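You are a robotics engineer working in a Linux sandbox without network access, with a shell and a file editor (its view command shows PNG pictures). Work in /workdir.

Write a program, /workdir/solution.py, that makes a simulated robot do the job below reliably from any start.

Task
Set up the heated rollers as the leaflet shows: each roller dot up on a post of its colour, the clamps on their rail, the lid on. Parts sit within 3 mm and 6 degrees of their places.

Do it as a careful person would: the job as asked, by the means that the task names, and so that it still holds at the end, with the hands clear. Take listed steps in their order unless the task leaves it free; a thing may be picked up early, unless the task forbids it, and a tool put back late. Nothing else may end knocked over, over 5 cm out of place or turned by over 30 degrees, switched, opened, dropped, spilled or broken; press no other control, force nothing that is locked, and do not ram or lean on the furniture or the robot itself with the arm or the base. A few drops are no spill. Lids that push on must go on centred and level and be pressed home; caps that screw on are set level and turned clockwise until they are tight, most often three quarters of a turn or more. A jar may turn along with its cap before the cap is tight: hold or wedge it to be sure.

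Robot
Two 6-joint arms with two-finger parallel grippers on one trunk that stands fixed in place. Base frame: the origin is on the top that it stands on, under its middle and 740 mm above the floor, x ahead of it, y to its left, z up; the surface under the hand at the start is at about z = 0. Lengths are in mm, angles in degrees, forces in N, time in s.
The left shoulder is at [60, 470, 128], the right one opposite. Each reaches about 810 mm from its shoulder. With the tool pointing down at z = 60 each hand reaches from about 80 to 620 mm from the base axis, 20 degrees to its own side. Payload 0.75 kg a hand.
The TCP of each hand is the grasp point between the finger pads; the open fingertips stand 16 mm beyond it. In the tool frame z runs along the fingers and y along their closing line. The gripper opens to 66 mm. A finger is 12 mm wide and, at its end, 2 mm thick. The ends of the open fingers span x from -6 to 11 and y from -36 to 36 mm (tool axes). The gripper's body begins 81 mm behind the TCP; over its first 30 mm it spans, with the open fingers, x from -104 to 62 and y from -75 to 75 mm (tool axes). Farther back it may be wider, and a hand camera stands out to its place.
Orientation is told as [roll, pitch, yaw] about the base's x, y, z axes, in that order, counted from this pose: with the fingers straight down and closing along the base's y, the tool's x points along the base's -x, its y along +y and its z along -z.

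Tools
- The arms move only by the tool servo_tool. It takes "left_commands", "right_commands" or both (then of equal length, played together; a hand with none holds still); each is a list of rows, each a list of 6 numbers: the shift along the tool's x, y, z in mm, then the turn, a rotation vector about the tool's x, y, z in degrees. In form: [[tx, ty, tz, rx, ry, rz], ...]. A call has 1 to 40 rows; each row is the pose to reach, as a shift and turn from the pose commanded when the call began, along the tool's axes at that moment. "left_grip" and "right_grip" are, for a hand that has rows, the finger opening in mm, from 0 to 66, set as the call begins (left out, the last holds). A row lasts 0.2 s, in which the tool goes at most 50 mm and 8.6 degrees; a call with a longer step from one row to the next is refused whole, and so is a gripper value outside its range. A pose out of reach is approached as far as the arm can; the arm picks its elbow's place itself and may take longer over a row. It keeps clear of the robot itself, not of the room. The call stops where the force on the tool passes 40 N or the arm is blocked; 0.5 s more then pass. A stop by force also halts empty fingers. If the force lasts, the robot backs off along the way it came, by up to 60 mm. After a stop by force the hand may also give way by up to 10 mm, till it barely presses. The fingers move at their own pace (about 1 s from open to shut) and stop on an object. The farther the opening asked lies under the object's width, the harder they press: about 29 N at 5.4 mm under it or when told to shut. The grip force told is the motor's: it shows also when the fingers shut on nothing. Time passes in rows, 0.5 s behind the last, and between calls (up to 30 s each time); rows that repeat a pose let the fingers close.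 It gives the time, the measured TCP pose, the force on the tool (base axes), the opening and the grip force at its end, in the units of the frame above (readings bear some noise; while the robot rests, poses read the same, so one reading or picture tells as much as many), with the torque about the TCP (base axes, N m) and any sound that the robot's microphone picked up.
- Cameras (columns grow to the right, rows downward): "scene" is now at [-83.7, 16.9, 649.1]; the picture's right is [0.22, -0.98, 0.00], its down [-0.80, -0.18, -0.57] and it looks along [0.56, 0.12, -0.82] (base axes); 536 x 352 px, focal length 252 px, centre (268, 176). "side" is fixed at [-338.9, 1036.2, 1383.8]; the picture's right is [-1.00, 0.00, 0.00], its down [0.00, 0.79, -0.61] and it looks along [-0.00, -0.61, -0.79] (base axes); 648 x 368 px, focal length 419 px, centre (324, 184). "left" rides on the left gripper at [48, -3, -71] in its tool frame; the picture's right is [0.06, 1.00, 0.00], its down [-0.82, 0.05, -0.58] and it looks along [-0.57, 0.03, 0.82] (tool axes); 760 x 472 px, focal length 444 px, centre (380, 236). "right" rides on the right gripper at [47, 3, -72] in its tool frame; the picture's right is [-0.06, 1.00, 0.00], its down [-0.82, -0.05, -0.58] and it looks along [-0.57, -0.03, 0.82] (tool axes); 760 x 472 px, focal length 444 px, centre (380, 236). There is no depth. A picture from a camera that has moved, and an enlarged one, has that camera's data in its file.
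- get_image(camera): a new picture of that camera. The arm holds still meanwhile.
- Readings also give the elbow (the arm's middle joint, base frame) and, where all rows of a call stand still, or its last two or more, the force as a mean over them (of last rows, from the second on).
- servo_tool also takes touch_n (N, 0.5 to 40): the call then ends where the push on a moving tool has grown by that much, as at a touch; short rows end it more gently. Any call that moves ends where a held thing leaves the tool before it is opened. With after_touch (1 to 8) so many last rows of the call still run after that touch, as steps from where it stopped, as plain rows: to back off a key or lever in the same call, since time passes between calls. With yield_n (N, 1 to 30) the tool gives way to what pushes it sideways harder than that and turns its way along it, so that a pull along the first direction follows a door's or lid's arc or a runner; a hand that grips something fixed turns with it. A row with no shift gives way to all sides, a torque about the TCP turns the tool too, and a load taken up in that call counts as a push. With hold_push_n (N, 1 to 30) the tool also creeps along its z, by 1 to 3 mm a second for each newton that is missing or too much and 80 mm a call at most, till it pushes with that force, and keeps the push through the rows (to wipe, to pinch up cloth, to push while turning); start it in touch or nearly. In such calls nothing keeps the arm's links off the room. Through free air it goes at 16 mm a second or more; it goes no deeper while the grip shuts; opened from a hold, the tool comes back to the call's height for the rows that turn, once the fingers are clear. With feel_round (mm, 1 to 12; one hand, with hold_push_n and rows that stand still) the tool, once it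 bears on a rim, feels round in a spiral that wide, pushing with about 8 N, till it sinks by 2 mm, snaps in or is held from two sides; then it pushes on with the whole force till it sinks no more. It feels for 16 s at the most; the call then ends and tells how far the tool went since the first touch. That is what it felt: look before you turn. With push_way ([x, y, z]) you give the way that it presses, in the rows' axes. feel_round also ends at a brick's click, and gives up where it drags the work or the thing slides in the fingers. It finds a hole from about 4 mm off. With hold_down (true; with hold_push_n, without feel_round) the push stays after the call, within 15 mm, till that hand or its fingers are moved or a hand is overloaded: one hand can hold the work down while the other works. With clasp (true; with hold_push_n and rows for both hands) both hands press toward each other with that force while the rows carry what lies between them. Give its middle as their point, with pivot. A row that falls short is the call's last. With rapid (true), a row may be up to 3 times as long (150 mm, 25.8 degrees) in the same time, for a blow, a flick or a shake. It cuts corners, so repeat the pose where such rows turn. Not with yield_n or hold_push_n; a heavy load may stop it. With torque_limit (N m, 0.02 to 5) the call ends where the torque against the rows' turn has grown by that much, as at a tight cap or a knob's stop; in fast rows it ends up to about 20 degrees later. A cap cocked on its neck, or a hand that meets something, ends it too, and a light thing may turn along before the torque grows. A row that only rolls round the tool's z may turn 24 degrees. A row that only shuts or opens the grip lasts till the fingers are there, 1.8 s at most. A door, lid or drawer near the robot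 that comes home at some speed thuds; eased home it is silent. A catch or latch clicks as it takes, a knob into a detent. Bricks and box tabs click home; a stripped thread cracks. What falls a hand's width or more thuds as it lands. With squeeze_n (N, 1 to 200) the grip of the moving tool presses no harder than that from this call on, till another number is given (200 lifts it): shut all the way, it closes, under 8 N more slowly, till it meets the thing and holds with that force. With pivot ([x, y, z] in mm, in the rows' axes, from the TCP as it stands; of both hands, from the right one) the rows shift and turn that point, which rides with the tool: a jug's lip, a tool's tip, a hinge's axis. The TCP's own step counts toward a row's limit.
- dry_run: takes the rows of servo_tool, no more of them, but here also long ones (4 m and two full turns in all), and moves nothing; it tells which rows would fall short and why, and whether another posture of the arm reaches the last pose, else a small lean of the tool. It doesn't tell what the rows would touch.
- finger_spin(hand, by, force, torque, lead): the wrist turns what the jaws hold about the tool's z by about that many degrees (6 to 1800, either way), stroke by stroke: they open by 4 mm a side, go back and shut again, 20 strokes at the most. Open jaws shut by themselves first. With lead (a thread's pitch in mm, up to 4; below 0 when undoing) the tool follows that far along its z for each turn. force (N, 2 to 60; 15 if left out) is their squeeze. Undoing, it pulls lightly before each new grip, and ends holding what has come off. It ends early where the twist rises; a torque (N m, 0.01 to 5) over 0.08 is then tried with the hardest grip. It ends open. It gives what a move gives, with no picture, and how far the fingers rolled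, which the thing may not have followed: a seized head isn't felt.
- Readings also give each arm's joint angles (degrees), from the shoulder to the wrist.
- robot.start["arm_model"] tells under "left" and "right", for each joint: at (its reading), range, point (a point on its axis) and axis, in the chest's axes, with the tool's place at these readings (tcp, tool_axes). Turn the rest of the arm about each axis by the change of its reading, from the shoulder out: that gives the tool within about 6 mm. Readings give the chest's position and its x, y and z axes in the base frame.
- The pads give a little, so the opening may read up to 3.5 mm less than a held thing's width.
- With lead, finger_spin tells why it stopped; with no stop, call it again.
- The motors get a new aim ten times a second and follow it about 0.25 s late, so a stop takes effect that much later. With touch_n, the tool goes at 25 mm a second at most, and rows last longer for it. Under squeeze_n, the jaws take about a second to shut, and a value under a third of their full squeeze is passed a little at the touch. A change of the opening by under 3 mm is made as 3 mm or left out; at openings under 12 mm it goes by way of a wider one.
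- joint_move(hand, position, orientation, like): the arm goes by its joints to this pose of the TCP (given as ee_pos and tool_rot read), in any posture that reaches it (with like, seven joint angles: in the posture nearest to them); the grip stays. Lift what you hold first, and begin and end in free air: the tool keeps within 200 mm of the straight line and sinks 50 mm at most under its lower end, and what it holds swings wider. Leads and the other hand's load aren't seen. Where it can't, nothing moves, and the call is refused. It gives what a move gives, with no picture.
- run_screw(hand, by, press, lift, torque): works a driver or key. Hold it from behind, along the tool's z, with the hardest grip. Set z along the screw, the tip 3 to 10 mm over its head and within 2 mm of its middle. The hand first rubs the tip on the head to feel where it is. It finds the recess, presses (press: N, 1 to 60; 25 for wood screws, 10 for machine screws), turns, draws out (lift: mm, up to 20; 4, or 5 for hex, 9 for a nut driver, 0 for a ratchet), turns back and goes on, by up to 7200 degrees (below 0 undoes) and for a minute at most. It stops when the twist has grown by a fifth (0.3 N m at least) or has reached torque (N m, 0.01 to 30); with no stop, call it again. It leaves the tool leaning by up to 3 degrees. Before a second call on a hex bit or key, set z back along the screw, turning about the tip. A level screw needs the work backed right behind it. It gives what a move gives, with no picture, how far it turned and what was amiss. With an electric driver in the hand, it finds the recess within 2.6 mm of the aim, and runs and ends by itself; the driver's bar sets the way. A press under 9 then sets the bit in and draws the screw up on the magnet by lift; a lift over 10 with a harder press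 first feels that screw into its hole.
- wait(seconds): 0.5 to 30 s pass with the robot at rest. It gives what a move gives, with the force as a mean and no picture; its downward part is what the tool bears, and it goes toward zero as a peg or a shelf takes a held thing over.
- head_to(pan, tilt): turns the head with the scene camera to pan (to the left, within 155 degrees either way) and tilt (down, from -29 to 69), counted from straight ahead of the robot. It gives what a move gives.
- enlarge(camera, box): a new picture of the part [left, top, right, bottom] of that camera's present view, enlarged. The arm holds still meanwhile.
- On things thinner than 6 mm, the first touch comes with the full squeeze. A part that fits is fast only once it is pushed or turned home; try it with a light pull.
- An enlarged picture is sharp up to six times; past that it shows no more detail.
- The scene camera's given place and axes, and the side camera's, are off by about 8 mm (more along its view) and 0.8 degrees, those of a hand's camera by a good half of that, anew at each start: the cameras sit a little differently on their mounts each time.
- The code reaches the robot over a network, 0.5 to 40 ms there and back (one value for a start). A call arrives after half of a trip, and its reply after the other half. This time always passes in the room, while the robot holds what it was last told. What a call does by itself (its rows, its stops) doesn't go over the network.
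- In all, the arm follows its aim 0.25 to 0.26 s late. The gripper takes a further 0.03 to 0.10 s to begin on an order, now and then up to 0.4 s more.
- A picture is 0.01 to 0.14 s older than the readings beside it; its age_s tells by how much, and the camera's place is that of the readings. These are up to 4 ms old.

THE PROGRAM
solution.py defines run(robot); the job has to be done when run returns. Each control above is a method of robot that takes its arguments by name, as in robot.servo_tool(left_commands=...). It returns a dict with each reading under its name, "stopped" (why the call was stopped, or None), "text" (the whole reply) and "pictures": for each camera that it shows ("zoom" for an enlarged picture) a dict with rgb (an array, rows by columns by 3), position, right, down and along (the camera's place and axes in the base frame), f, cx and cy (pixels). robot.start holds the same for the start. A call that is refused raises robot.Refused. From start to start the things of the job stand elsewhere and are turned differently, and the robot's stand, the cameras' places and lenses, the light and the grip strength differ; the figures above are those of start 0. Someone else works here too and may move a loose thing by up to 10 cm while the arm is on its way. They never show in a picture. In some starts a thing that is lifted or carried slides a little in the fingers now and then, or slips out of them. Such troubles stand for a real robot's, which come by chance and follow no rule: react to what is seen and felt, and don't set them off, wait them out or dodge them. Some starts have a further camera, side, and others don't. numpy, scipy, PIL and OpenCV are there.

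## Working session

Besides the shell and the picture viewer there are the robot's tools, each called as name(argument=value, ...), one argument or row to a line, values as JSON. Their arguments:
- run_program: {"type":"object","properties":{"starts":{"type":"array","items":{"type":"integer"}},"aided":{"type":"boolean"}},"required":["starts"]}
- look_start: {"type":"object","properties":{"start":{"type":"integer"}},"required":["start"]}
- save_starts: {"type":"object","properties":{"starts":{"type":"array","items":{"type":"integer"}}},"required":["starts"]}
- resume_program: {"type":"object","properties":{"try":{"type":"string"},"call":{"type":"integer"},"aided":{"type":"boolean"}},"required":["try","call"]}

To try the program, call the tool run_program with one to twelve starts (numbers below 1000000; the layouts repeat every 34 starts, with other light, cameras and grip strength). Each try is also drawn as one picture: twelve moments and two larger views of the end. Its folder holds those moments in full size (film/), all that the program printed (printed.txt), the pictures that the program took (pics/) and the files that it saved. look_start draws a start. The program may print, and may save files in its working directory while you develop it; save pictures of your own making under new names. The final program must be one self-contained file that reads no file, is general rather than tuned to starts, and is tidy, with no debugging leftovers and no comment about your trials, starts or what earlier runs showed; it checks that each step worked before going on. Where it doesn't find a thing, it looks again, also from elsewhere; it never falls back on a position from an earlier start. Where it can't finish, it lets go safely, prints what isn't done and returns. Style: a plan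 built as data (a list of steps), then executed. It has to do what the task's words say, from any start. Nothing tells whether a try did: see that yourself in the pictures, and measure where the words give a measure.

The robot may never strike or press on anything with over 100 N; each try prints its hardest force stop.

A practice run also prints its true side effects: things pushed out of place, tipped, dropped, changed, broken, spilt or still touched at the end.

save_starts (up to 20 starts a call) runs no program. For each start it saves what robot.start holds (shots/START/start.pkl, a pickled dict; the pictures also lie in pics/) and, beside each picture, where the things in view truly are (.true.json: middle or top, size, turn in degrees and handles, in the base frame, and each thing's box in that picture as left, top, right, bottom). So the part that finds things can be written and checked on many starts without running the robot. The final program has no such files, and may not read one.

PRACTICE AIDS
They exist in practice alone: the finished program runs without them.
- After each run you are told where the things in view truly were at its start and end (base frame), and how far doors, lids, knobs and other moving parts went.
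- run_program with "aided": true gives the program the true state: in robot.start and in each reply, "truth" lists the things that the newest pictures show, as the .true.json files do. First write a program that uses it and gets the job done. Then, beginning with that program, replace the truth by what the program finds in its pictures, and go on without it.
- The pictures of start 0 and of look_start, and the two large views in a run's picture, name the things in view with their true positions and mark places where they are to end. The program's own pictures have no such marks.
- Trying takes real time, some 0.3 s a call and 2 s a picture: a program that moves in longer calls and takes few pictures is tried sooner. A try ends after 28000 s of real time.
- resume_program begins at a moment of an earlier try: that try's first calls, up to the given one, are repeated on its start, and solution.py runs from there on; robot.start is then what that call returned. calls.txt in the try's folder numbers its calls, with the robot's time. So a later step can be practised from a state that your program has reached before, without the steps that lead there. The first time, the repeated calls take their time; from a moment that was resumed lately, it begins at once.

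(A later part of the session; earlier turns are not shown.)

View /workdir/dev/g.png

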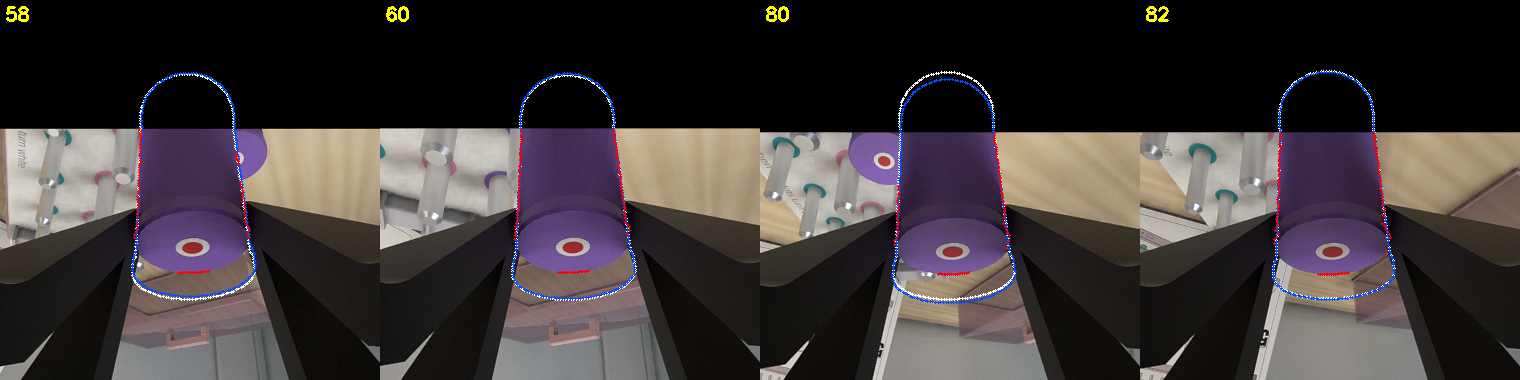

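```bash
cd /workdir && wc -l src/* && cat src/00_head.py src/10_vision.py
```

```text
  179 src/00_head.py
  364 src/10_vision.py
  142 src/20_model.py
  140 src/30_arm.py
  296 src/40_world.py
  294 src/50_plan.py
  437 src/60_job.py
 1852 total
"""Set up the heated rollers: purple, pink and teal rollers on their posts, the clamps on the rail, the lid on.

The scene camera finds the things.  The hand cameras calibrate the soft arms on the coloured rings and red
dots, and measure each part against its place just before it goes in.  Lengths are in mm; poses are 4 x 4
matrices in the base frame.
"""
import itertools
from dataclasses import dataclass, replace
from functools import partial

import cv2
import numpy as np
from scipy.optimize import least_squares
from scipy.spatial.transform import Rotation

DEG = np.pi / 180
UP = np.array([0., 0., 1.])


class Trouble(Exception):
    """A step didn't work; a new look and another try may help."""


# ---------------------------------------------------------------- geometry

def about(axis, angle):
    """The rotation about a coordinate axis; like the helpers below, it takes whole arrays too."""
    R = np.zeros(np.shape(angle) + (3, 3))
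    i, j = (axis + 1) % 3, (axis + 2) % 3
    R[..., axis, axis] = 1
    R[..., i, i] = R[..., j, j] = np.cos(angle)
    R[..., j, i], R[..., i, j] = np.sin(angle), -np.sin(angle)
    return R


rx, ry, rz = (partial(about, axis) for axis in range(3))


def turn(vector):
    return cv2.Rodrigues(np.array(vector, float))[0]


def turn_of(T):
    return Rotation.from_matrix(T[..., :3, :3]).as_rotvec()


def pose(position=(0, 0, 0), R=np.eye(3)):
    T = np.zeros(np.broadcast_shapes(np.shape(position)[:-1], R.shape[:-2]) + (4, 4))
    T[..., :3, :3], T[..., :3, 3], T[..., 3, 3] = R, position, 1
    return T


def flat(x, y, yaw, z=0.):
    return pose((x, y, z), rz(yaw))


def inv(T):
    back = np.swapaxes(T[..., :3, :3], -1, -2)
    return pose(-(back @ T[..., :3, 3:])[..., 0], back)


def apply(T, points):
    points = np.asarray(points, float)
    if points.ndim == 1:
        return T[..., :3, :3] @ points + T[..., :3, 3]
    return points @ np.swapaxes(T[..., :3, :3], -1, -2) + T[..., None, :3, 3]


def nudge(T, by):
    """T shifted by by[:3] and turned about its own origin by by[3:] degrees, in the outer frame's axes."""
    return pose(T[:3, 3] + by[:3], turn(np.asarray(by[3:]) * DEG) @ T[:3, :3])


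def shifted(T, by):
    return pose(T[..., :3, 3] + by, T[..., :3, :3])


def between(A, B, part):
    """The pose that part of the way from A to B."""
    return nudge(A, part * np.r_[B[:3, 3] - A[:3, 3], turn_of(B @ inv(A)) / DEG])


def heading(vector):
    return np.arctan2(vector[..., 1], vector[..., 0])


def wrap(angle, period=2 * np.pi):
    return (angle + period / 2) % period - period / 2


def unit(v):
    return v / np.maximum(np.linalg.norm(v, axis=-1, keepdims=True), 1e-9)


def angle_between(a, b):
    return np.arccos(np.clip((unit(a) * unit(b)).sum(-1), -1, 1)) / DEG


def circle(radius, z=0., count=32):
    a = np.arange(count) * 2 * np.pi / count
    return np.c_[radius * np.cos(a), radius * np.sin(a), np.full(count, z)]


def corners(xs, ys, zs):
    return np.array(list(itertools.product(xs, ys, zs)), float)


def column(T, radius, low, high):
    """A cylinder along the z of T as a solid, which is a box with round corners: (middle, half size, radius)."""
    return T @ pose((low + high) / 2 * UP), (radius, radius, (high - low) / 2), radius


# ---------------------------------------------------------------- the things

ROLLER_RADIUS = {'purple': 16.5, 'pink': 13.5, 'teal': 10.5}
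ROLLER_HEIGHT = 62.
DOT_RADIUS, HALO_RADIUS = 2.95, 4.8
RING_RADIUS = {'purple': 12.5, 'pink': 10.6, 'teal': 8.5}
POST_RADIUS = {'purple': 9., 'pink': 7., 'teal': 5.}
HEATER_HALF = (143., 74.)
LEDGE_Z, DECK_Z, RAIL_Z, POST_Z = 40., 48.2, 66., 94.
FLOOR_Z = 2.  # between the table and the tray's floor
CLAMP_HEIGHT, ARCH_HEIGHT, ARCH_RADIUS = 37.8, 26.9, 14.75
LID_HALF, LID_HEIGHT = (143., 73.), 77.
BAR_HALF, BAR_Z = (40., 6.8, 6.), 99.

# Places on the heater: the kind of part and its x, y in the heater's frame.
POSTS = ([('purple', -106 + 53. * i, 43.) for i in range(4)]
         + [('pink', -106 + 53. * i, 1.) for i in range(4)]
         + [('teal', -110.05 + 41.75 * i, -38.9) for i in range(5)])
BAYS = [('clamp', 109., -46.5 + 31 * i) for i in range(4)]
PLACES = POSTS + BAYS + [('lid', 0., 0.)]


def roller_shape(radius):
    """The slim body between its two rims; the dot stands a little proud of the upper one."""
    return [np.r_[circle(radius - less, low, 48), circle(radius - less, high, 48)]
            for less, low, high in ((0.05, 0., 3.), (0.62, 3., 58.3), (0.05, 58.3, ROLLER_HEIGHT - 0.7))]


def clamp_shape():
    """The arch in straight pieces, open along y, and the fin on top."""
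    a = np.linspace(0, np.pi, 9)
    outer, inner = [np.r_[[[r, 0]], np.c_[r * np.cos(a), ARCH_HEIGHT - ARCH_RADIUS + r * np.sin(a)], [[-r, 0]]]
                    for r in (ARCH_RADIUS, ARCH_RADIUS - 1.8)]
    pieces = [np.array([(x, y, z) for x, z in np.r_[outer[i:i + 2], inner[i:i + 2]] for y in (-12.85, 12.85)])
              for i in range(len(outer) - 1)]
    return pieces + [corners((-1.5, 1.5), (-9.9, 9.9), (ARCH_HEIGHT - 1, CLAMP_HEIGHT))]


def finger_shape(opening, side):
    """Points on the edges of one tapering finger, in the tool frame."""
    levels = np.array([16.5, 6, -5, -15, -26, -43, -60])
    far, near, thick = (np.interp(-levels, (-16.5, 26, 60), size) for size in ((-1.7, -9, -28), (8.1, 19, 28), (3.2, 17, 28)))
    return np.concatenate([np.c_[x, side * (opening / 2 + y), levels] for x in (far, near) for y in (0 * thick, thick)])


def lid_shape():
    return [corners(*[(-half, half) for half in LID_HALF], (0, LID_HEIGHT)),
            corners(*[(-half, half) for half in BAR_HALF]) + BAR_Z * UP]


SHAPES = {'clamp': clamp_shape(), 'lid': lid_shape(), **{kind: roller_shape(r) for kind, r in ROLLER_RADIUS.items()}}
MIDDLES = {kind: np.concatenate(shape)[:, 2].max() / 2 * UP for kind, shape in SHAPES.items()}
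END_OVER_END = pose(ROLLER_HEIGHT * UP, ry(np.pi))


def rests(kind):
    """The ways in which a thing can rest on a level top, its middle over the origin; the first is upright."""
    if kind == 'lid':
        turns = [np.eye(3)]
    elif kind == 'clamp':
        turns = [np.eye(3), rx(90 * DEG), ry(122 * DEG)]
    else:
        turns = [np.eye(3), ry(90 * DEG), ry(180 * DEG)]
    poses = [pose(-R @ MIDDLES[kind], R) for R in turns]
    return [shifted(T, -apply(T, np.concatenate(SHAPES[kind]))[:, 2].min() * UP) for T in poses]


# ---------------------------------------------------------------- pictures

# Colours as (log red/green, log blue/green) in a picture that is balanced on the table's wood.
WOOD = np.array([1.13, 1., 0.8])
TINTS = {'purple': (0.26, 0.48), 'pink': (0.45, 0.15), 'teal': (-0.75, -0.03), 'red': (1., 0.),
         'clamp': (0.2, -1.1)}


def chroma(rgb):
    light = np.log(rgb + 4)
    return light[..., 0] - light[..., 1], light[..., 2] - light[..., 1]


def share(rgb, colour):
    """How much each pixel looks like that colour, from 0 to 1."""
    u, v = chroma(rgb)
    if colour == 'lid':
        return np.clip((u + v + 0.02) / 0.1, 0, 1) * np.clip((u - 0.07) / 0.06, 0, 1) * (rgb.max(-1) > 35)
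    tu, tv = TINTS[colour]
    size = np.hypot(tu, tv)
    along, across = (u * tu + v * tv) / size, np.abs(u * tv - v * tu) / size
    return (np.clip((along / size - 0.35) / 0.35, 0, 1) * np.clip((0.14 + 0.3 * along - across) / 0.08, 0, 1)
            * (rgb.max(-1) > 22))


def camera_pose(picture):
    """The pose that the robot gives for a picture's camera."""
    left, _, right = np.linalg.svd(np.c_[picture['right'], picture['down'], picture['along']])
    return pose(picture['position'], left @ right)


class View:
    """A colour-balanced picture with the pose of its camera."""

    def __init__(self, picture, camera, gain=1.):
        self.rgb = np.maximum(picture['rgb'] * gain, 0).astype(np.float32)
        self.camera = camera
        self.f, self.centre = picture['f'], np.array([picture['cx'], picture['cy']])
        self.size = np.array(self.rgb.shape[1::-1])

    def project(self, points, camera=None):
        camera = self.camera if camera is None else camera
        local = (np.asarray(points, float) - camera[:3, 3]) @ camera[:3, :3]
        return self.f * local[..., :2] / np.maximum(local[..., 2:], 1) + self.centre

    def rays(self, pixels):
        local = (np.asarray(pixels, float) - self.centre) / self.f
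        return np.concatenate([local, np.ones_like(local[..., :1])], -1) @ self.camera[:3, :3].T

    def on_level(self, pixels, z):
        rays = self.rays(pixels)
        return self.camera[:3, 3] + rays * (z - self.camera[2, 3]) / np.minimum(rays[..., 2:], -1e-3)

    def scale(self, point):
        """Pixels per mm at that point."""
        return self.f / max((point - self.camera[:3, 3]) @ self.camera[:3, 2], 1)

    def shows(self, pixels, margin=0):
        return ((pixels > margin) & (pixels < self.size - margin)).all(-1)

    def sample(self, pixels):
        """The colours at a two-dimensional array of pixels; black outside the picture."""
        at = np.clip(pixels - 0.5, -9, 9999).astype(np.float32)
        return cv2.remap(self.rgb, at[..., 0], at[..., 1], cv2.INTER_LINEAR)

    def crop(self, point, half, size=None):
        """The view of what lies within half of a point, scaled to that many pixels across if a size is given."""
        span = max(8, int(2 * half * self.scale(point)))
        corner = np.round(self.project(point) - span / 2)
        rgb = cv2.warpAffine(self.rgb, np.c_[np.eye(2), -corner], (span, span))
        zoom = min(size or span, span) / span
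        cx, cy = (self.centre - corner) * zoom
        rgb = cv2.resize(rgb, (round(span * zoom),) * 2, interpolation=cv2.INTER_AREA)
        return View(dict(rgb=rgb, f=self.f * zoom, cx=cx, cy=cy), self.camera)

    def black_out(self, zone):
        """Make the robot's dark parts within a zone pure black, like all that lies outside the picture."""
        smooth = cv2.GaussianBlur(self.rgb, (0, 0), 1)
        dark = zone & (smooth.max(-1) < 60) & (sum(share(smooth, colour) for colour in TINTS) < 0.8)
        self.rgb[cv2.dilate(dark.astype(np.uint8), np.ones((3, 3), np.uint8)) > 0] = 0

    def mask(self, colour):
        return (share(cv2.GaussianBlur(self.rgb, (0, 0), 0.8), colour) > 0.5).astype(np.uint8)

    def silhouette(self, shape, T, grow=0):
        out = np.zeros(self.rgb.shape[:2], np.uint8)
        for piece in shape:
            at = np.clip(self.project(apply(T, piece)) - 0.5, -4000, 4000)
            cv2.fillConvexPoly(out, cv2.convexHull(np.round(at * 8).astype(np.int32)), 1, shift=3)
        return cv2.dilate(out, np.ones((2 * grow + 1,) * 2, np.uint8)) if grow else out


def white_balance(picture):
    """The gains that give the table's wood, the yellowest of the large surfaces, its usual colour and brightness."""
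    view = View(picture, camera_pose(picture))
    rgb = cv2.resize(view.rgb, None, fx=0.2, fy=0.2, interpolation=cv2.INTER_AREA)
    x, y, _ = view.on_level(np.indices(rgb.shape[:2])[::-1].T * 5 + 2.5, 0).T
    rgb = rgb[(rgb.sum(-1) > 0.45 * np.percentile(rgb.sum(-1), 90)) & (0 < x) & (x < 640) & (np.abs(y) < 600)]
    u, v = chroma(rgb)
    bands = np.abs(u / 2 - v - np.arange(0.6, 0, -0.01)[:, None]) < 0.04
    first = np.argmax(bands.sum(1) > bands.sum(1).max() / 8)
    return WOOD * 125 / np.median(rgb[bands[first:first + 5].any(0)], 0)


def scene_picture(robot, area, zoom=4):
    """The scene camera's picture, scaled up, with enlargements pasted in where it shows these points."""
    whole = robot.get_image(camera='scene')['pictures']['scene']
    view = View(whole, camera_pose(whole))
    rgb = cv2.resize(view.rgb, None, fx=zoom, fy=zoom, interpolation=cv2.INTER_CUBIC)
    tile, pixels = view.size // zoom, view.project(area)
    counts = np.minimum(np.ceil(np.ptp(pixels, axis=0) / tile - 0.15), zoom).astype(int)
    first = np.clip((pixels.min(0) + pixels.max(0) - counts * tile) // 2, 0, view.size - counts * tile).astype(int)
    for index in np.ndindex(*counts):
        (left, top), (right, bottom) = first + index * tile, first + index * tile + tile
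        part = robot.enlarge(camera='scene', box=[int(v) for v in (left, top, right, bottom)])['pictures']['zoom']['rgb']
        patch = rgb[top * zoom:bottom * zoom, left * zoom:right * zoom]
        patch[:] = cv2.resize(part, patch.shape[1::-1]) * patch.mean((0, 1)) / part.mean((0, 1))
    return dict(whole, rgb=rgb, **{key: whole[key] * zoom for key in ('f', 'cx', 'cy')})


def find_edges(view, pixels, normals, colour, reach):
    """How far along each normal the colour ends, in pixels; NaN where it doesn't, or where a finger hides it."""
    steps = np.arange(-reach - 3, reach + 3.1, 0.5)
    spots = pixels[:, None] + steps[None, :, None] * normals[:, None]
    profile = view.sample(spots)
    inside = share(profile, colour)
    drop = (inside[:, :-10] + inside[:, 2:-8] - inside[:, 8:-2] - inside[:, 10:]) / 2
    first = (drop - 0.25 * np.abs(steps[5:-5]) / reach).argmax(1)
    rows = np.arange(len(pixels))
    good = drop[rows, first] > 0.5
    first = first + 1
    for _ in range(3):
        window = profile[rows[:, None], first[:, None] + np.arange(9)]
        contrast = window[:, 0] - window[:, 8]
        mix = ((window[:, 1:8] - window[:, 8:]) * contrast[:, None]).sum(-1) / ((contrast ** 2).sum(-1)[:, None] + 1)
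        found = steps[first] + (np.clip(mix, -0.2, 1.2).sum(1) + 0.5) / 2
        first = np.clip(np.round((found - steps[0]) * 2).astype(int) - 4, 0, len(steps) - 9)
    good &= view.shows(pixels + found[:, None] * normals, 3) & (np.linalg.norm(contrast, axis=1) > 12)
    past = view.sample(pixels[:, None] + (found[:, None, None] + np.arange(1, 5)[:, None]) * normals[:, None])
    return np.where(good & (past.max(-1).min(1) > 3), found, np.nan)


def rim(view, points):
    """The pixels of a closed convex curve, with their outward normals."""
    pixels = view.project(points)
    along = unit(np.roll(pixels, -1, 0) - np.roll(pixels, 1, 0))
    normals = np.c_[along[:, 1], -along[:, 0]]
    return pixels, normals * np.sign((normals * (pixels - pixels.mean(0))).sum())


def outline(view, shape, T, spacing=4.):
    """Points of a shape of convex pieces that lie on its outline, with their outward normals in the picture."""
    points, normals, hulls = [], [], []
    for piece in shape:
        pixels = np.clip(view.project(apply(T, piece)), -9999, 9999)
        order = cv2.convexHull(pixels.astype(np.float32), returnPoints=False).ravel()
        hull, solid = pixels[order], piece[order]
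        edges = np.roll(hull, -1, 0) - hull
        outward = unit(np.c_[edges[:, 1], -edges[:, 0]])
        outward *= np.sign((outward * (hull - hull.mean(0))).sum())
        run = np.r_[0, np.cumsum(np.linalg.norm(edges, axis=1))]
        at = np.arange(spacing / 2, run[-1], max(spacing, run[-1] / 400))
        k = np.searchsorted(run, at) - 1
        part = ((at - run[k]) / (run[k + 1] - run[k]))[:, None]
        points.append(solid[k] + part * (np.roll(solid, -1, 0)[k] - solid[k]))
        normals.append(outward[k])
        hulls.append((outward, (outward * hull).sum(1)))
    points, normals = np.concatenate(points), np.concatenate(normals)
    pixels = view.project(apply(T, points))
    keep = view.shows(pixels, 3)
    for outward, limit in hulls if len(hulls) > 1 else ():
        for beyond in (0.3, 1, 4):
            keep &= ((pixels + beyond * normals) @ outward.T > limit).any(1)
    return points[keep], normals[keep]


@dataclass
class Mark:
    """A ring round a post or the dot on a roller, seen at that pixel."""
    ring: bool
    colour: str
    pixel: np.ndarray
    radius: float = 0.


def find_dots(view):
    """The red dots that show whole in their white halo, with the colour of the roller round them."""
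    smooth = cv2.GaussianBlur(view.rgb, (0, 0), 0.7)
    green = np.log(smooth[..., 1] + 5)
    red = np.log(smooth[..., 0] + 5) - green
    kernel = np.ones((45, 45), np.uint8)
    blobs = ((cv2.morphologyEx(green, cv2.MORPH_BLACKHAT, kernel) > 0.4) & (red > 0.4)
             & (smooth[..., 0] > 1.45 * smooth[..., 2]))
    count, labels, stats, _ = cv2.connectedComponentsWithStats(blobs.astype(np.uint8), connectivity=4)
    around = circle(1, count=24)[:, :2]
    marks = []
    for i in range(1, count):
        x, y, w, h, area = stats[i]
        if not 6 <= area < 1800 or area < 0.45 * w * h or not view.shows(np.array([[x, y], [x + w, y + h]]), 4).all():
            continue
        box = np.s_[y - 2:y + h + 2, x - 2:x + w + 2]
        near = cv2.dilate((labels[box] == i).astype(np.uint8), np.ones((3, 3), np.uint8)) > 0
        patch = smooth[box][..., 1]
        dark, light = np.percentile(patch[near], [5, 97])
        moments = cv2.moments((np.clip((light - patch) / (light - dark + 1) * 1.5 - 0.25, 0, 1) * near).astype(np.float32))
        pixel = np.array([moments['m10'], moments['m01']]) / moments['m00'] + [x - 1.5, y - 1.5]
        spread, axes = np.linalg.eigh(np.array([[moments['mu20'], moments['mu11']],
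                                                [moments['mu11'], moments['mu02']]]) / moments['m00'])
        if spread[0] < 0.08 * spread[1]:
            continue
        radii = np.sqrt(spread / np.sqrt(spread.prod()) * moments['m00'] / np.pi)
        halo, face = view.sample(pixel + np.array([1.42, 2.55])[:, None, None] * ((around * radii) @ axes.T))
        pale = halo[:, 1]
        if pale.min() < max(0.6 * np.median(pale), 1.25 * dark) or np.median(chroma(halo)[0]) > 0.33:
            continue
        votes = {colour: share(face, colour).mean() for colour in ROLLER_RADIUS}
        marks.append(Mark(False, max(votes, key=votes.get) if max(votes.values()) > 0.4 else '', pixel, radii[1]))
    return marks


def ring_centre(view, colour, centre):
    """The pixel of the middle of the ring that lies near that point, or None if too little of it shows."""
    scale = view.scale(centre)
    pixels, normals = rim(view, centre + circle(RING_RADIUS[colour], count=40))
    middle = view.project(centre)
    model = np.c_[normals, ((pixels - middle) * normals).sum(1)]
    fit = np.zeros(3)
    for reach in (max(3, round(2.5 * scale)), 2):
        seen = model @ fit + find_edges(view, pixels + (model @ fit)[:, None] * normals, normals, colour, reach)
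        good = ~np.isnan(seen)
        if good.sum() < 15:
            return None
        rows, seen, weight = model[good], seen[good], np.ones(good.sum())
        for _ in range(6):
            fit = np.linalg.solve(rows.T @ (rows * weight[:, None]) + np.diag([1e-3, 1e-3, 150]), rows.T @ (seen * weight))
            weight = 1 / (1 + ((rows @ fit - seen) / 0.4) ** 2)
    if (weight > 0.4).sum() < 15 or abs(fit[2]) > 0.15:
        return None
    return middle + fit[:2]


def find_rings(view, around, half):
    """The rings within a square of the deck's level, found in a picture of that level from above."""
    steps = np.arange(-half, half + 0.5)
    grid = np.stack([*np.meshgrid(around[0] + steps, around[1] + steps), np.full((len(steps),) * 2, DECK_Z)], -1)
    above = view.sample(view.project(grid))
    coloured = np.clip(np.hypot(*chroma(above)) / 0.2 - 1, 0, 1).astype(np.float32)
    distance = np.hypot(*np.mgrid[-17:18, -17:18])
    marks = []
    for colour, radius in RING_RADIUS.items():
        band = (distance > radius - 3.5) & (distance <= radius)
        core, deck = distance < radius - 4.5, (distance > radius + 1.5) & (distance < radius + 4.5)
        score = (cv2.filter2D(share(above, colour).astype(np.float32), -1, band / band.sum() - deck / deck.sum())
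                 - cv2.filter2D(coloured, -1, core / core.sum()))
        for row, column in np.argwhere((score > 0.2) & (score >= cv2.dilate(score, np.ones((21, 21), np.uint8)))):
            pixel = ring_centre(view, colour, grid[row, column])
            if pixel is not None and all(np.linalg.norm(pixel - m.pixel) > 4 for m in marks):
                marks.append(Mark(True, colour, pixel))
    return marks


def shape_edges(view, kind, T, reach):
    """Points of a thing's model at T, each with the pixel of the edge that is seen for it and the edge's normal."""
    points, normals = outline(view, SHAPES[kind], T)
    curves = [(points, normals, kind, reach)]
    top = apply(T, ROLLER_HEIGHT * UP)
    if kind in ROLLER_RADIUS and angle_between(T[:3, 2], view.camera[:3, 3] - top) < 72 and view.scale(top) > 2:
        for radius, colour, sign in ((DOT_RADIUS, 'red', 1), (HALO_RADIUS, kind, -1)):
            curve = circle(radius, ROLLER_HEIGHT, 60)
            curves.append((curve, sign * rim(view, apply(T, curve))[1], colour, min(reach, view.scale(top))))
    found = []
    for points, normals, colour, span in curves:
        if len(points):
            pixels = view.project(apply(T, points))
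            along = find_edges(view, pixels, normals, colour, round(span))
            found.append(np.c_[points, pixels + along[:, None] * normals, normals][~np.isnan(along)])
    return np.concatenate(found) if found else np.zeros((0, 7))


def fit_shape(views, kind, T, frame, sigma, reaches=(14, 7, 3)):
    """The pose near T at which a thing's edges match the pictures, and how many edge points agree with it.

    sigma tells how far the pose may leave T: along the frame's axes in mm, about them in degrees.
    A seventh unknown takes up how much all edges seem to lie outward or inward.
    """
    x, agree, local = np.zeros(7), 0, inv(frame) @ T

    def placed(x):
        return frame @ nudge(np.eye(4), x[:6] * sigma) @ local

    for reach in reaches:
        edges = [shape_edges(view, kind, placed(x), reach) for view in views]
        if sum(map(len, edges)) < 12:
            return T, 0

        def misses(x):
            at = placed(x)
            return 0.25 * x[6] + np.concatenate([((view.project(apply(at, e[:, :3])) - e[:, 3:5]) * e[:, 5:]).sum(1)
                                                 for view, e in zip(views, edges)])

        tolerance = max(0.7, reach / 5)
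        for _ in range(6):
            miss = misses(x)
            slope = np.stack([(misses(x + 0.01 * step) - miss) / 0.01 for step in np.eye(7)], 1)
            weighted = slope.T / (tolerance ** 2 + miss ** 2) / 2
            x = x - np.linalg.solve(weighted @ slope + np.eye(7), weighted @ miss + x)
        agree = int((np.abs(misses(x)) < 1.5).sum())
    return placed(x), agree


def stands_at(view, mark, top):
    """Whether a dot lies on the top of a roller that stands with its top at that height."""
    centre = view.on_level(mark.pixel, top)
    face = circle(ROLLER_RADIUS[mark.colour] - 2.5)
    wall = face[face @ (view.camera[:3, 3] - centre) > 0] - 16 * UP
    return (0.65 < mark.radius / view.scale(centre) / DOT_RADIUS < 1.4
            and all(share(view.sample(view.project(centre + points)[None]), mark.colour).mean() > 0.6
                    for points in (face, wall)))


def evidence(view, kind, point, others):
    """A small view round a point, and in it 1 where a kind's colour shows, -1 where not, 0 where it may be hidden.

    others are the shapes and poses of things that may hide it.
    """
    crop = view.crop(point, 0.85 * np.linalg.norm(np.ptp(np.concatenate(SHAPES[kind]), axis=0)), 100)
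    hidden = crop.rgb.max(-1) < 4
    for shape, T in others:
        hidden |= crop.silhouette(shape, T, 1) > 0
    return crop, np.where(hidden, 0, 2. * crop.mask(kind) - 1).astype(np.float32)


def cover(view, kind, T, others=()):
    """How much of what could be seen of a thing at T has its colour; 1 if nothing of it could."""
    crop, score = evidence(view, kind, apply(T, MIDDLES[kind]), others)
    inside = score[crop.silhouette(SHAPES[kind], T) > 0]
    return ((inside > 0).sum() + 12) / ((inside != 0).sum() + 12)


def recognise(view, kind, point, floor, others):
    """The resting pose near a point in which a thing covers its colour best, and how well, up to 1."""
    crop, score = evidence(view, kind, point, others)
    score, pixel = np.pad(score, 22), crop.project(point)
    best, best_fit = None, -np.inf
    for rest in rests(kind):
        height = floor + apply(rest, MIDDLES[kind])[2]
        middle = crop.on_level(pixel, height)
        for yaw in np.arange(0, 360, 4 if kind == 'lid' else 12) * DEG:
            T = flat(*middle[:2], yaw, floor) @ rest
            covered = crop.silhouette(SHAPES[kind], T).astype(np.float32)
            _, fit, _, at = cv2.minMaxLoc(cv2.matchTemplate(score, covered, cv2.TM_CCORR))
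            if fit > best_fit + 0.5:
                best_fit = fit
                best = shifted(T, crop.on_level(pixel + at - 22, height) - middle), fit / max(covered.sum(), 1)
    return best


def gapes(view, joint):
    """Whether a pale strip shows along a good part of the joint between the heater's pink body and the lid's rim."""
    rgb = cv2.blur(view.sample(view.project(joint[:, None] + np.arange(-5, 14, 0.5)[:, None] * UP)), (3, 1))
    pink = np.add(*chroma(rgb))
    beside = np.minimum(np.maximum.accumulate(pink, 1), np.maximum.accumulate(pink[:, ::-1], 1)[:, ::-1])
    widths = ((beside - pink > 0.12) & (rgb.max(-1) > 40)).sum(1) / 2
    return ((widths > 2) & (rgb.max(-1).min(1) > 3)).mean() > 0.25
```

```bash
cd /workdir && cat src/20_model.py src/30_arm.py
```

```text
# ---------------------------------------------------------------- the arms' geometry and its errors

UPPER_ARM, ELBOW_OFFSET, FOREARM, HAND = 300., 60., 300., 199.8
TOOL_AT_ZERO = np.array([[0., 0, 1], [0, 1, 0], [-1, 0, 0]])
TOOL_DOWN = np.diag([-1., 1., -1.])

# What is unknown about an arm: joint offsets, flex under its weight, the seat of its base, the camera's mount.
ARM_SIGMA = np.r_[1, 1, 1.5, 2.5, 2.5, 2.5, 0.1, 0.1, 3, 3, 2, 0.3, 0.3, 0.3, 5, 5, 6, 0.6, 0.6, 0.6]
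JITTER_SIGMA = (0.45, 0.45, 0.45, 0.12, 0.12, 0.22)
SCENE_SIGMA = (8, 8, 10, 0.9, 0.9, 0.9)


def tool_pose(position, yaw, lean=0.):
    """The tool pointing down with its camera looking toward yaw, its fingers leaning that way by lean."""
    return pose(position, rz(yaw) @ ry(-lean) @ TOOL_DOWN)


def weight_torques(q):
    """Roughly the arm's weight about each joint, in N m."""
    _, lift, fold, roll, pitch, _ = np.moveaxis(q, -1, 0)
    slope = lift + fold - np.pi / 2
    elbow = 3.5 * np.cos(slope) + 0.66 * (np.cos(slope) * np.cos(pitch) - np.sin(slope) * np.sin(pitch) * np.cos(roll))
    torques = np.zeros(np.shape(q))
    torques[..., 1], torques[..., 2] = elbow + 5.7 * np.sin(lift + 0.2), elbow
    return torques


class Chain:
    """One arm's kinematics, as drawn and with its errors."""

    def __init__(self, shoulder):
        self.shoulder = np.array(shoulder, float)

    def forward(self, q):
        waist, lift, fold, roll, pitch, spin = np.moveaxis(q, -1, 0)
        elbow = self.shoulder + rz(waist) @ ry(lift) @ [ELBOW_OFFSET, 0, UPPER_ARM]
        forearm = rz(waist) @ ry(lift + fold - np.pi / 2)
        R = forearm @ rx(roll) @ ry(pitch) @ rx(spin) @ TOOL_AT_ZERO
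        return pose(elbow + FOREARM * forearm[..., 0] + HAND * R[..., 2], R)

    def inverse(self, T):
        """The joint angles with the elbow up; the arm is stretched out if T is beyond its reach."""
        w = T[..., :3, 3] - HAND * T[..., :3, 2] - self.shoulder
        upper, bend = np.hypot(UPPER_ARM, ELBOW_OFFSET), np.arctan2(ELBOW_OFFSET, UPPER_ARM)
        span = np.clip(np.linalg.norm(w, axis=-1), 20., upper + FOREARM - 1e-3)
        waist = heading(w)
        lift = (angle_between(w, UP) * DEG - bend
                - np.arccos((upper ** 2 + span ** 2 - FOREARM ** 2) / (2 * upper * span)))
        fold = np.pi + bend - np.arccos((upper ** 2 + FOREARM ** 2 - span ** 2) / (2 * upper * FOREARM))
        N = ry(np.pi / 2 - lift - fold) @ rz(-waist) @ T[..., :3, :3] @ TOOL_AT_ZERO.T
        return np.stack([waist, lift, fold, np.arctan2(N[..., 1, 0], -N[..., 2, 0]),
                         np.arccos(np.clip(N[..., 0, 0], -1, 1)), np.arctan2(N[..., 0, 1], N[..., 0, 2])], -1)

    @staticmethod
    def offsets(q, errors):
        return (errors[:6] + np.r_[0, errors[6:8], 0, 0, 0] * (weight_torques(q) - [0, 6, 3.5, 0, 0, 0])) * DEG

    def seat(self, errors):
        return nudge(pose(self.shoulder), errors[8:14]) @ pose(-self.shoulder)

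    def true_pose(self, q, errors):
        """Where the tool truly is when the joints read q."""
        return self.seat(errors) @ self.forward(q + self.offsets(q, errors))

    def reading_for(self, T, errors):
        """What the joints read when the tool truly is at T."""
        q = self.inverse(inv(self.seat(errors)) @ T)
        return q - self.offsets(q - self.offsets(q, errors), errors)


class Belief:
    """A joint Gaussian over named vectors, corrected by an iterated Kalman step that discounts outliers."""

    def __init__(self):
        self.mean, self.cov, self.slots = np.zeros(0), np.zeros((0, 0)), {}

    def __getitem__(self, name):
        return self.mean[self.slots[name]]

    def __contains__(self, name):
        return name in self.slots

    def drop(self, name):
        keep = np.delete(np.arange(len(self.mean)), self.slots.pop(name, []))
        self.mean, self.cov = self.mean[keep], self.cov[np.ix_(keep, keep)]
        self.slots = {other: np.searchsorted(keep, slot) for other, slot in self.slots.items()}

    def put(self, name, mean, sigma):
        self.drop(name)
        self.slots[name] = len(self.mean) + np.arange(len(mean))
        self.mean, self.cov = np.r_[self.mean, mean], np.pad(self.cov, (0, len(mean)))
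        self.loosen(name, sigma)

    def loosen(self, name, sigma):
        self.cov[self.slots[name], self.slots[name]] += np.square(sigma)

    def solve(self, names, misses):
        """The corrected mean and covariance; misses gives, from a dict of values, one row in sigmas per sighting."""
        slots = np.concatenate([self.slots[name] for name in names])
        cuts = np.cumsum([len(self.slots[name]) for name in names])[:-1]

        def at(x):
            return misses(dict(zip(names, np.split(x, cuts))))

        prior, mean = self.mean[slots], self.mean
        for step in range(8):
            x = mean[slots]
            miss = at(x)
            if step in (0, 1, 2, 4):
                slope = np.stack([(at(x + 1e-3 * e) - miss).ravel() / 1e-3 for e in np.eye(len(x))], 1)
            noise = np.repeat(1 + (step > 1) * (miss ** 2).sum(1) / 6, miss.shape[1])
            cross = self.cov[:, slots] @ slope.T
            gain = np.linalg.solve(slope @ cross[slots] + np.diag(noise), cross.T).T
            mean = self.mean - gain @ (miss.ravel() + slope @ (prior - x))
        cov = self.cov - gain @ cross.T
        return mean, (cov + cov.T) / 2


def match_points(seen, known, alike, gate, tolerance):
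    """Pairs (seen, known) of plane points that agree after one small shift and turn.

    Points are complex numbers; seen[i, j] is mark i on the level of known point j.
    """
    apart = np.where(alike, np.abs(seen - known), np.inf)
    best, best_score = [], 0
    for i, j in np.argwhere(apart < gate):
        moved = known + seen[i, j] - known[j]
        for slack in (2, 1.4, 1):
            gap = np.where(alike, np.abs(seen - moved), np.inf)
            rows = np.flatnonzero(gap.min(1) < slack * tolerance)
            columns = gap[rows].argmin(1)
            if len(rows) >= 3:
                a, b = known[columns], seen[rows, columns]
                spin = np.vdot(a - a.mean(), b - b.mean()) / (np.vdot(a - a.mean(), a - a.mean()) + 1e-9)
                if abs(spin - 1) < 0.2:
                    moved = b.mean() + spin * (known - a.mean())
        score = (1 - (gap[rows, columns] / tolerance) ** 2 / 2).sum() - apart[i, j] / gate
        if score > best_score:
            best, best_score = list(zip(rows, columns)), score
    return best


# ---------------------------------------------------------------- moving an arm

PLAY = np.array([0.27, 0.28, 0.3, 0.05, 0.12, 0.23]) * DEG  # how far each joint trails its command unloaded,
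PLAY_PER_NM = 0.045 * DEG                                   # how that grows with the weight it bears,
SAG_PER_NM = 0.155 * DEG                                    # and how far it yields to that weight
ROW_SHIFT, ROW_TURN = 36., 6.5
CALIBRATION_VIEWS = 5


def play(q):
    return PLAY + PLAY_PER_NM * weight_torques(q)


def rows_for(step):
    """How many rows a step of the tool takes at full pace."""
    return np.maximum(np.linalg.norm(step[..., :3, 3], axis=-1) / ROW_SHIFT,
                      np.linalg.norm(turn_of(step), axis=-1) / DEG / ROW_TURN)


class Arm:
    """One arm.  Poses are true ones, as far as the belief knows the arm's errors; q are the joints' readings."""

    def __init__(self, robot, name, belief):
        self.robot, self.name, self.belief = robot, name, belief
        self.side = 1 if name == 'left' else -1
        model = robot.start['arm_model'][name]
        self.chain = Chain(np.add(robot.start['chest position'], model['point'][1]))
        self.limits = np.delete(model['range'], 2, axis=0) * DEG
        self.keep_out = [column(flat(*self.chain.shoulder[:2], 0), 119, 0, 87)]  # the robot bars its hand from here
        self.slack, self.views, self.held, self.shut = np.zeros(6), [], None, False
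        self.note(robot.start)
        picture = robot.start['pictures'][name]
        self.mount = inv(self.chain.forward(self.q)) @ camera_pose(picture)
        self.lens, self.gain = View(picture, self.mount), white_balance(picture)
        belief.put(name, np.zeros(len(ARM_SIGMA)), ARM_SIGMA)

    def note(self, reply):
        R = Rotation.from_euler('xyz', reply[f'{self.name}_tool_rot'], degrees=True).as_matrix()
        self.q = self.chain.inverse(pose(reply[f'{self.name}_ee_pos'], R @ TOOL_DOWN))
        self.opening = reply[f'{self.name}_gripper_width']

    def picture(self):
        picture = self.robot.get_image(camera=self.name)['pictures'][self.name]
        self.q = self.chain.inverse(camera_pose(picture) @ inv(self.mount))
        return picture

    def tool(self, q=None):
        return self.chain.true_pose(self.q if q is None else q, self.belief[self.name])

    def camera(self, errors):
        return self.chain.true_pose(self.q, errors) @ nudge(self.mount, errors[14:])

    def joints(self, T):
        return self.chain.reading_for(T, self.belief[self.name])

    def command(self, q, slack):
        return self.chain.forward(q + slack - SAG_PER_NM * weight_torques(q))

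    def servo(self, rows, **options):
        try:
            reply = self.robot.servo_tool(**{f'{self.name}_commands': np.round(rows, 3).tolist()}, **options)
        except self.robot.Refused as refusal:
            raise Trouble(f'a move was refused ({refusal})') from refusal
        self.note(reply)
        if self.held and self.opening < self.held.grasp.least_opening():
            kind, self.held, self.slack = self.held.kind, None, np.zeros(6)
            raise Trouble(f'a {kind} part has slipped out of the fingers')
        if reply['stopped'] or 'out of reach' in reply['text']:
            self.slack = np.zeros(6)
            raise Trouble(f'the {self.name} arm was stopped ({reply["stopped"] or "out of reach"})')

    def follow(self, path, pace=1., bold=1., free=True):
        """Go along a dense path of joint readings, leading each joint by its play.

        bold is the share of the play by which a joint is led when it turns round; free tells that the
        tool ends in free air, where each joint that has come a long way trails by just its play.
        """
        poses = self.chain.forward(path)
        run = np.r_[0, np.cumsum(rows_for(inv(poses[:-1]) @ poses[1:]) / pace + 1e-9)]
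        count = int(run[-1]) + 2
        speed = np.minimum(np.minimum(np.arange(count), np.arange(count)[::-1]) + 1, 2.)
        at = np.cumsum(speed) / speed.sum() * run[-1]
        stops = np.stack([np.interp(at, run, joint) for joint in path.T], 1)

        slack, commands, travelled = self.slack, [self.command(self.q, self.slack)], np.zeros(6)
        for last, stop in zip(np.r_[[self.q], stops], stops):
            step = stop - last
            travelled = np.where(step * travelled < 0, 0, travelled) + step
            way = np.sign(travelled) * (np.abs(travelled) > 0.03 * DEG)
            slack = np.where(way != 0, way * np.maximum(way * slack, bold * play(stop)), slack)
            last, aim = commands[-1], self.command(stop, slack)
            count = int(rows_for(inv(last) @ aim) / 1.2) + 1
            commands += [between(last, aim, part / count) for part in range(1, count + 1)]
        commands = np.array(commands + commands[-1:])

        while len(commands) > 1:
            rows = inv(commands[0]) @ commands[1:41]
            rows = np.c_[rows[:, :3, 3], turn_of(rows) / DEG]
            rows = rows[np.maximum.accumulate(np.linalg.norm(rows[:, 3:], axis=1)) < 130]
            self.servo(rows)
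            commands = commands[len(rows):]
        self.slack = np.where(free & (np.abs(travelled) > 2 * DEG), np.sign(travelled) * play(self.q),
                              slack + path[-1] - self.q)

    def glide(self, *poses, pace=0.5, **options):
        """Take the tool in straight lines through these poses."""
        poses = (self.tool(),) + poses
        path = self.joints(np.array([between(A, B, part) for A, B in zip(poses, poses[1:])
                                     for part in np.linspace(0, 1, 13)[1:]]))
        self.follow(np.r_[[self.q], path], pace, **options)

    def miss(self, T, point=(0, 0, 0)):
        """How far a point that rides on the tool is from where the pose T would have it."""
        return apply(self.tool(), point) - apply(T, point)

    def settle(self, T, across, along, point=(0, 0, 0), tries=3):
        """Correct the tool's pose until that point is within across of the plumb line and within along of its height."""
        for _ in range(tries):
            x, y, z = self.miss(T, point)
            if np.hypot(x, y) < across and abs(z) < along:
                return
            self.glide(T, pace=0.3, bold=0.75, free=False)

    def lower(self, by):
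        """Go straight down from where the tool is, without pulling it sideways."""
        self.glide(shifted(self.tool(), -by * UP), pace=0.3, bold=0.75, free=False)

    def relax(self):
        """Bring the command back to where the tool is, so that it stops pushing."""
        step = inv(self.command(self.q, self.slack)) @ self.command(self.q, 0)
        self.slack = np.zeros(6)
        self.servo(np.outer((0.5, 1, 1), np.r_[step[:3, 3], turn_of(step) / DEG]))

    def grip(self, opening):
        self.shut = opening == 0
        self.servo(np.zeros((1, 6)), **{f'{self.name}_grip': float(min(opening, 66))})

    def open(self, opening):
        if self.shut or abs(self.opening - opening) > 3:
            self.grip(opening)
```

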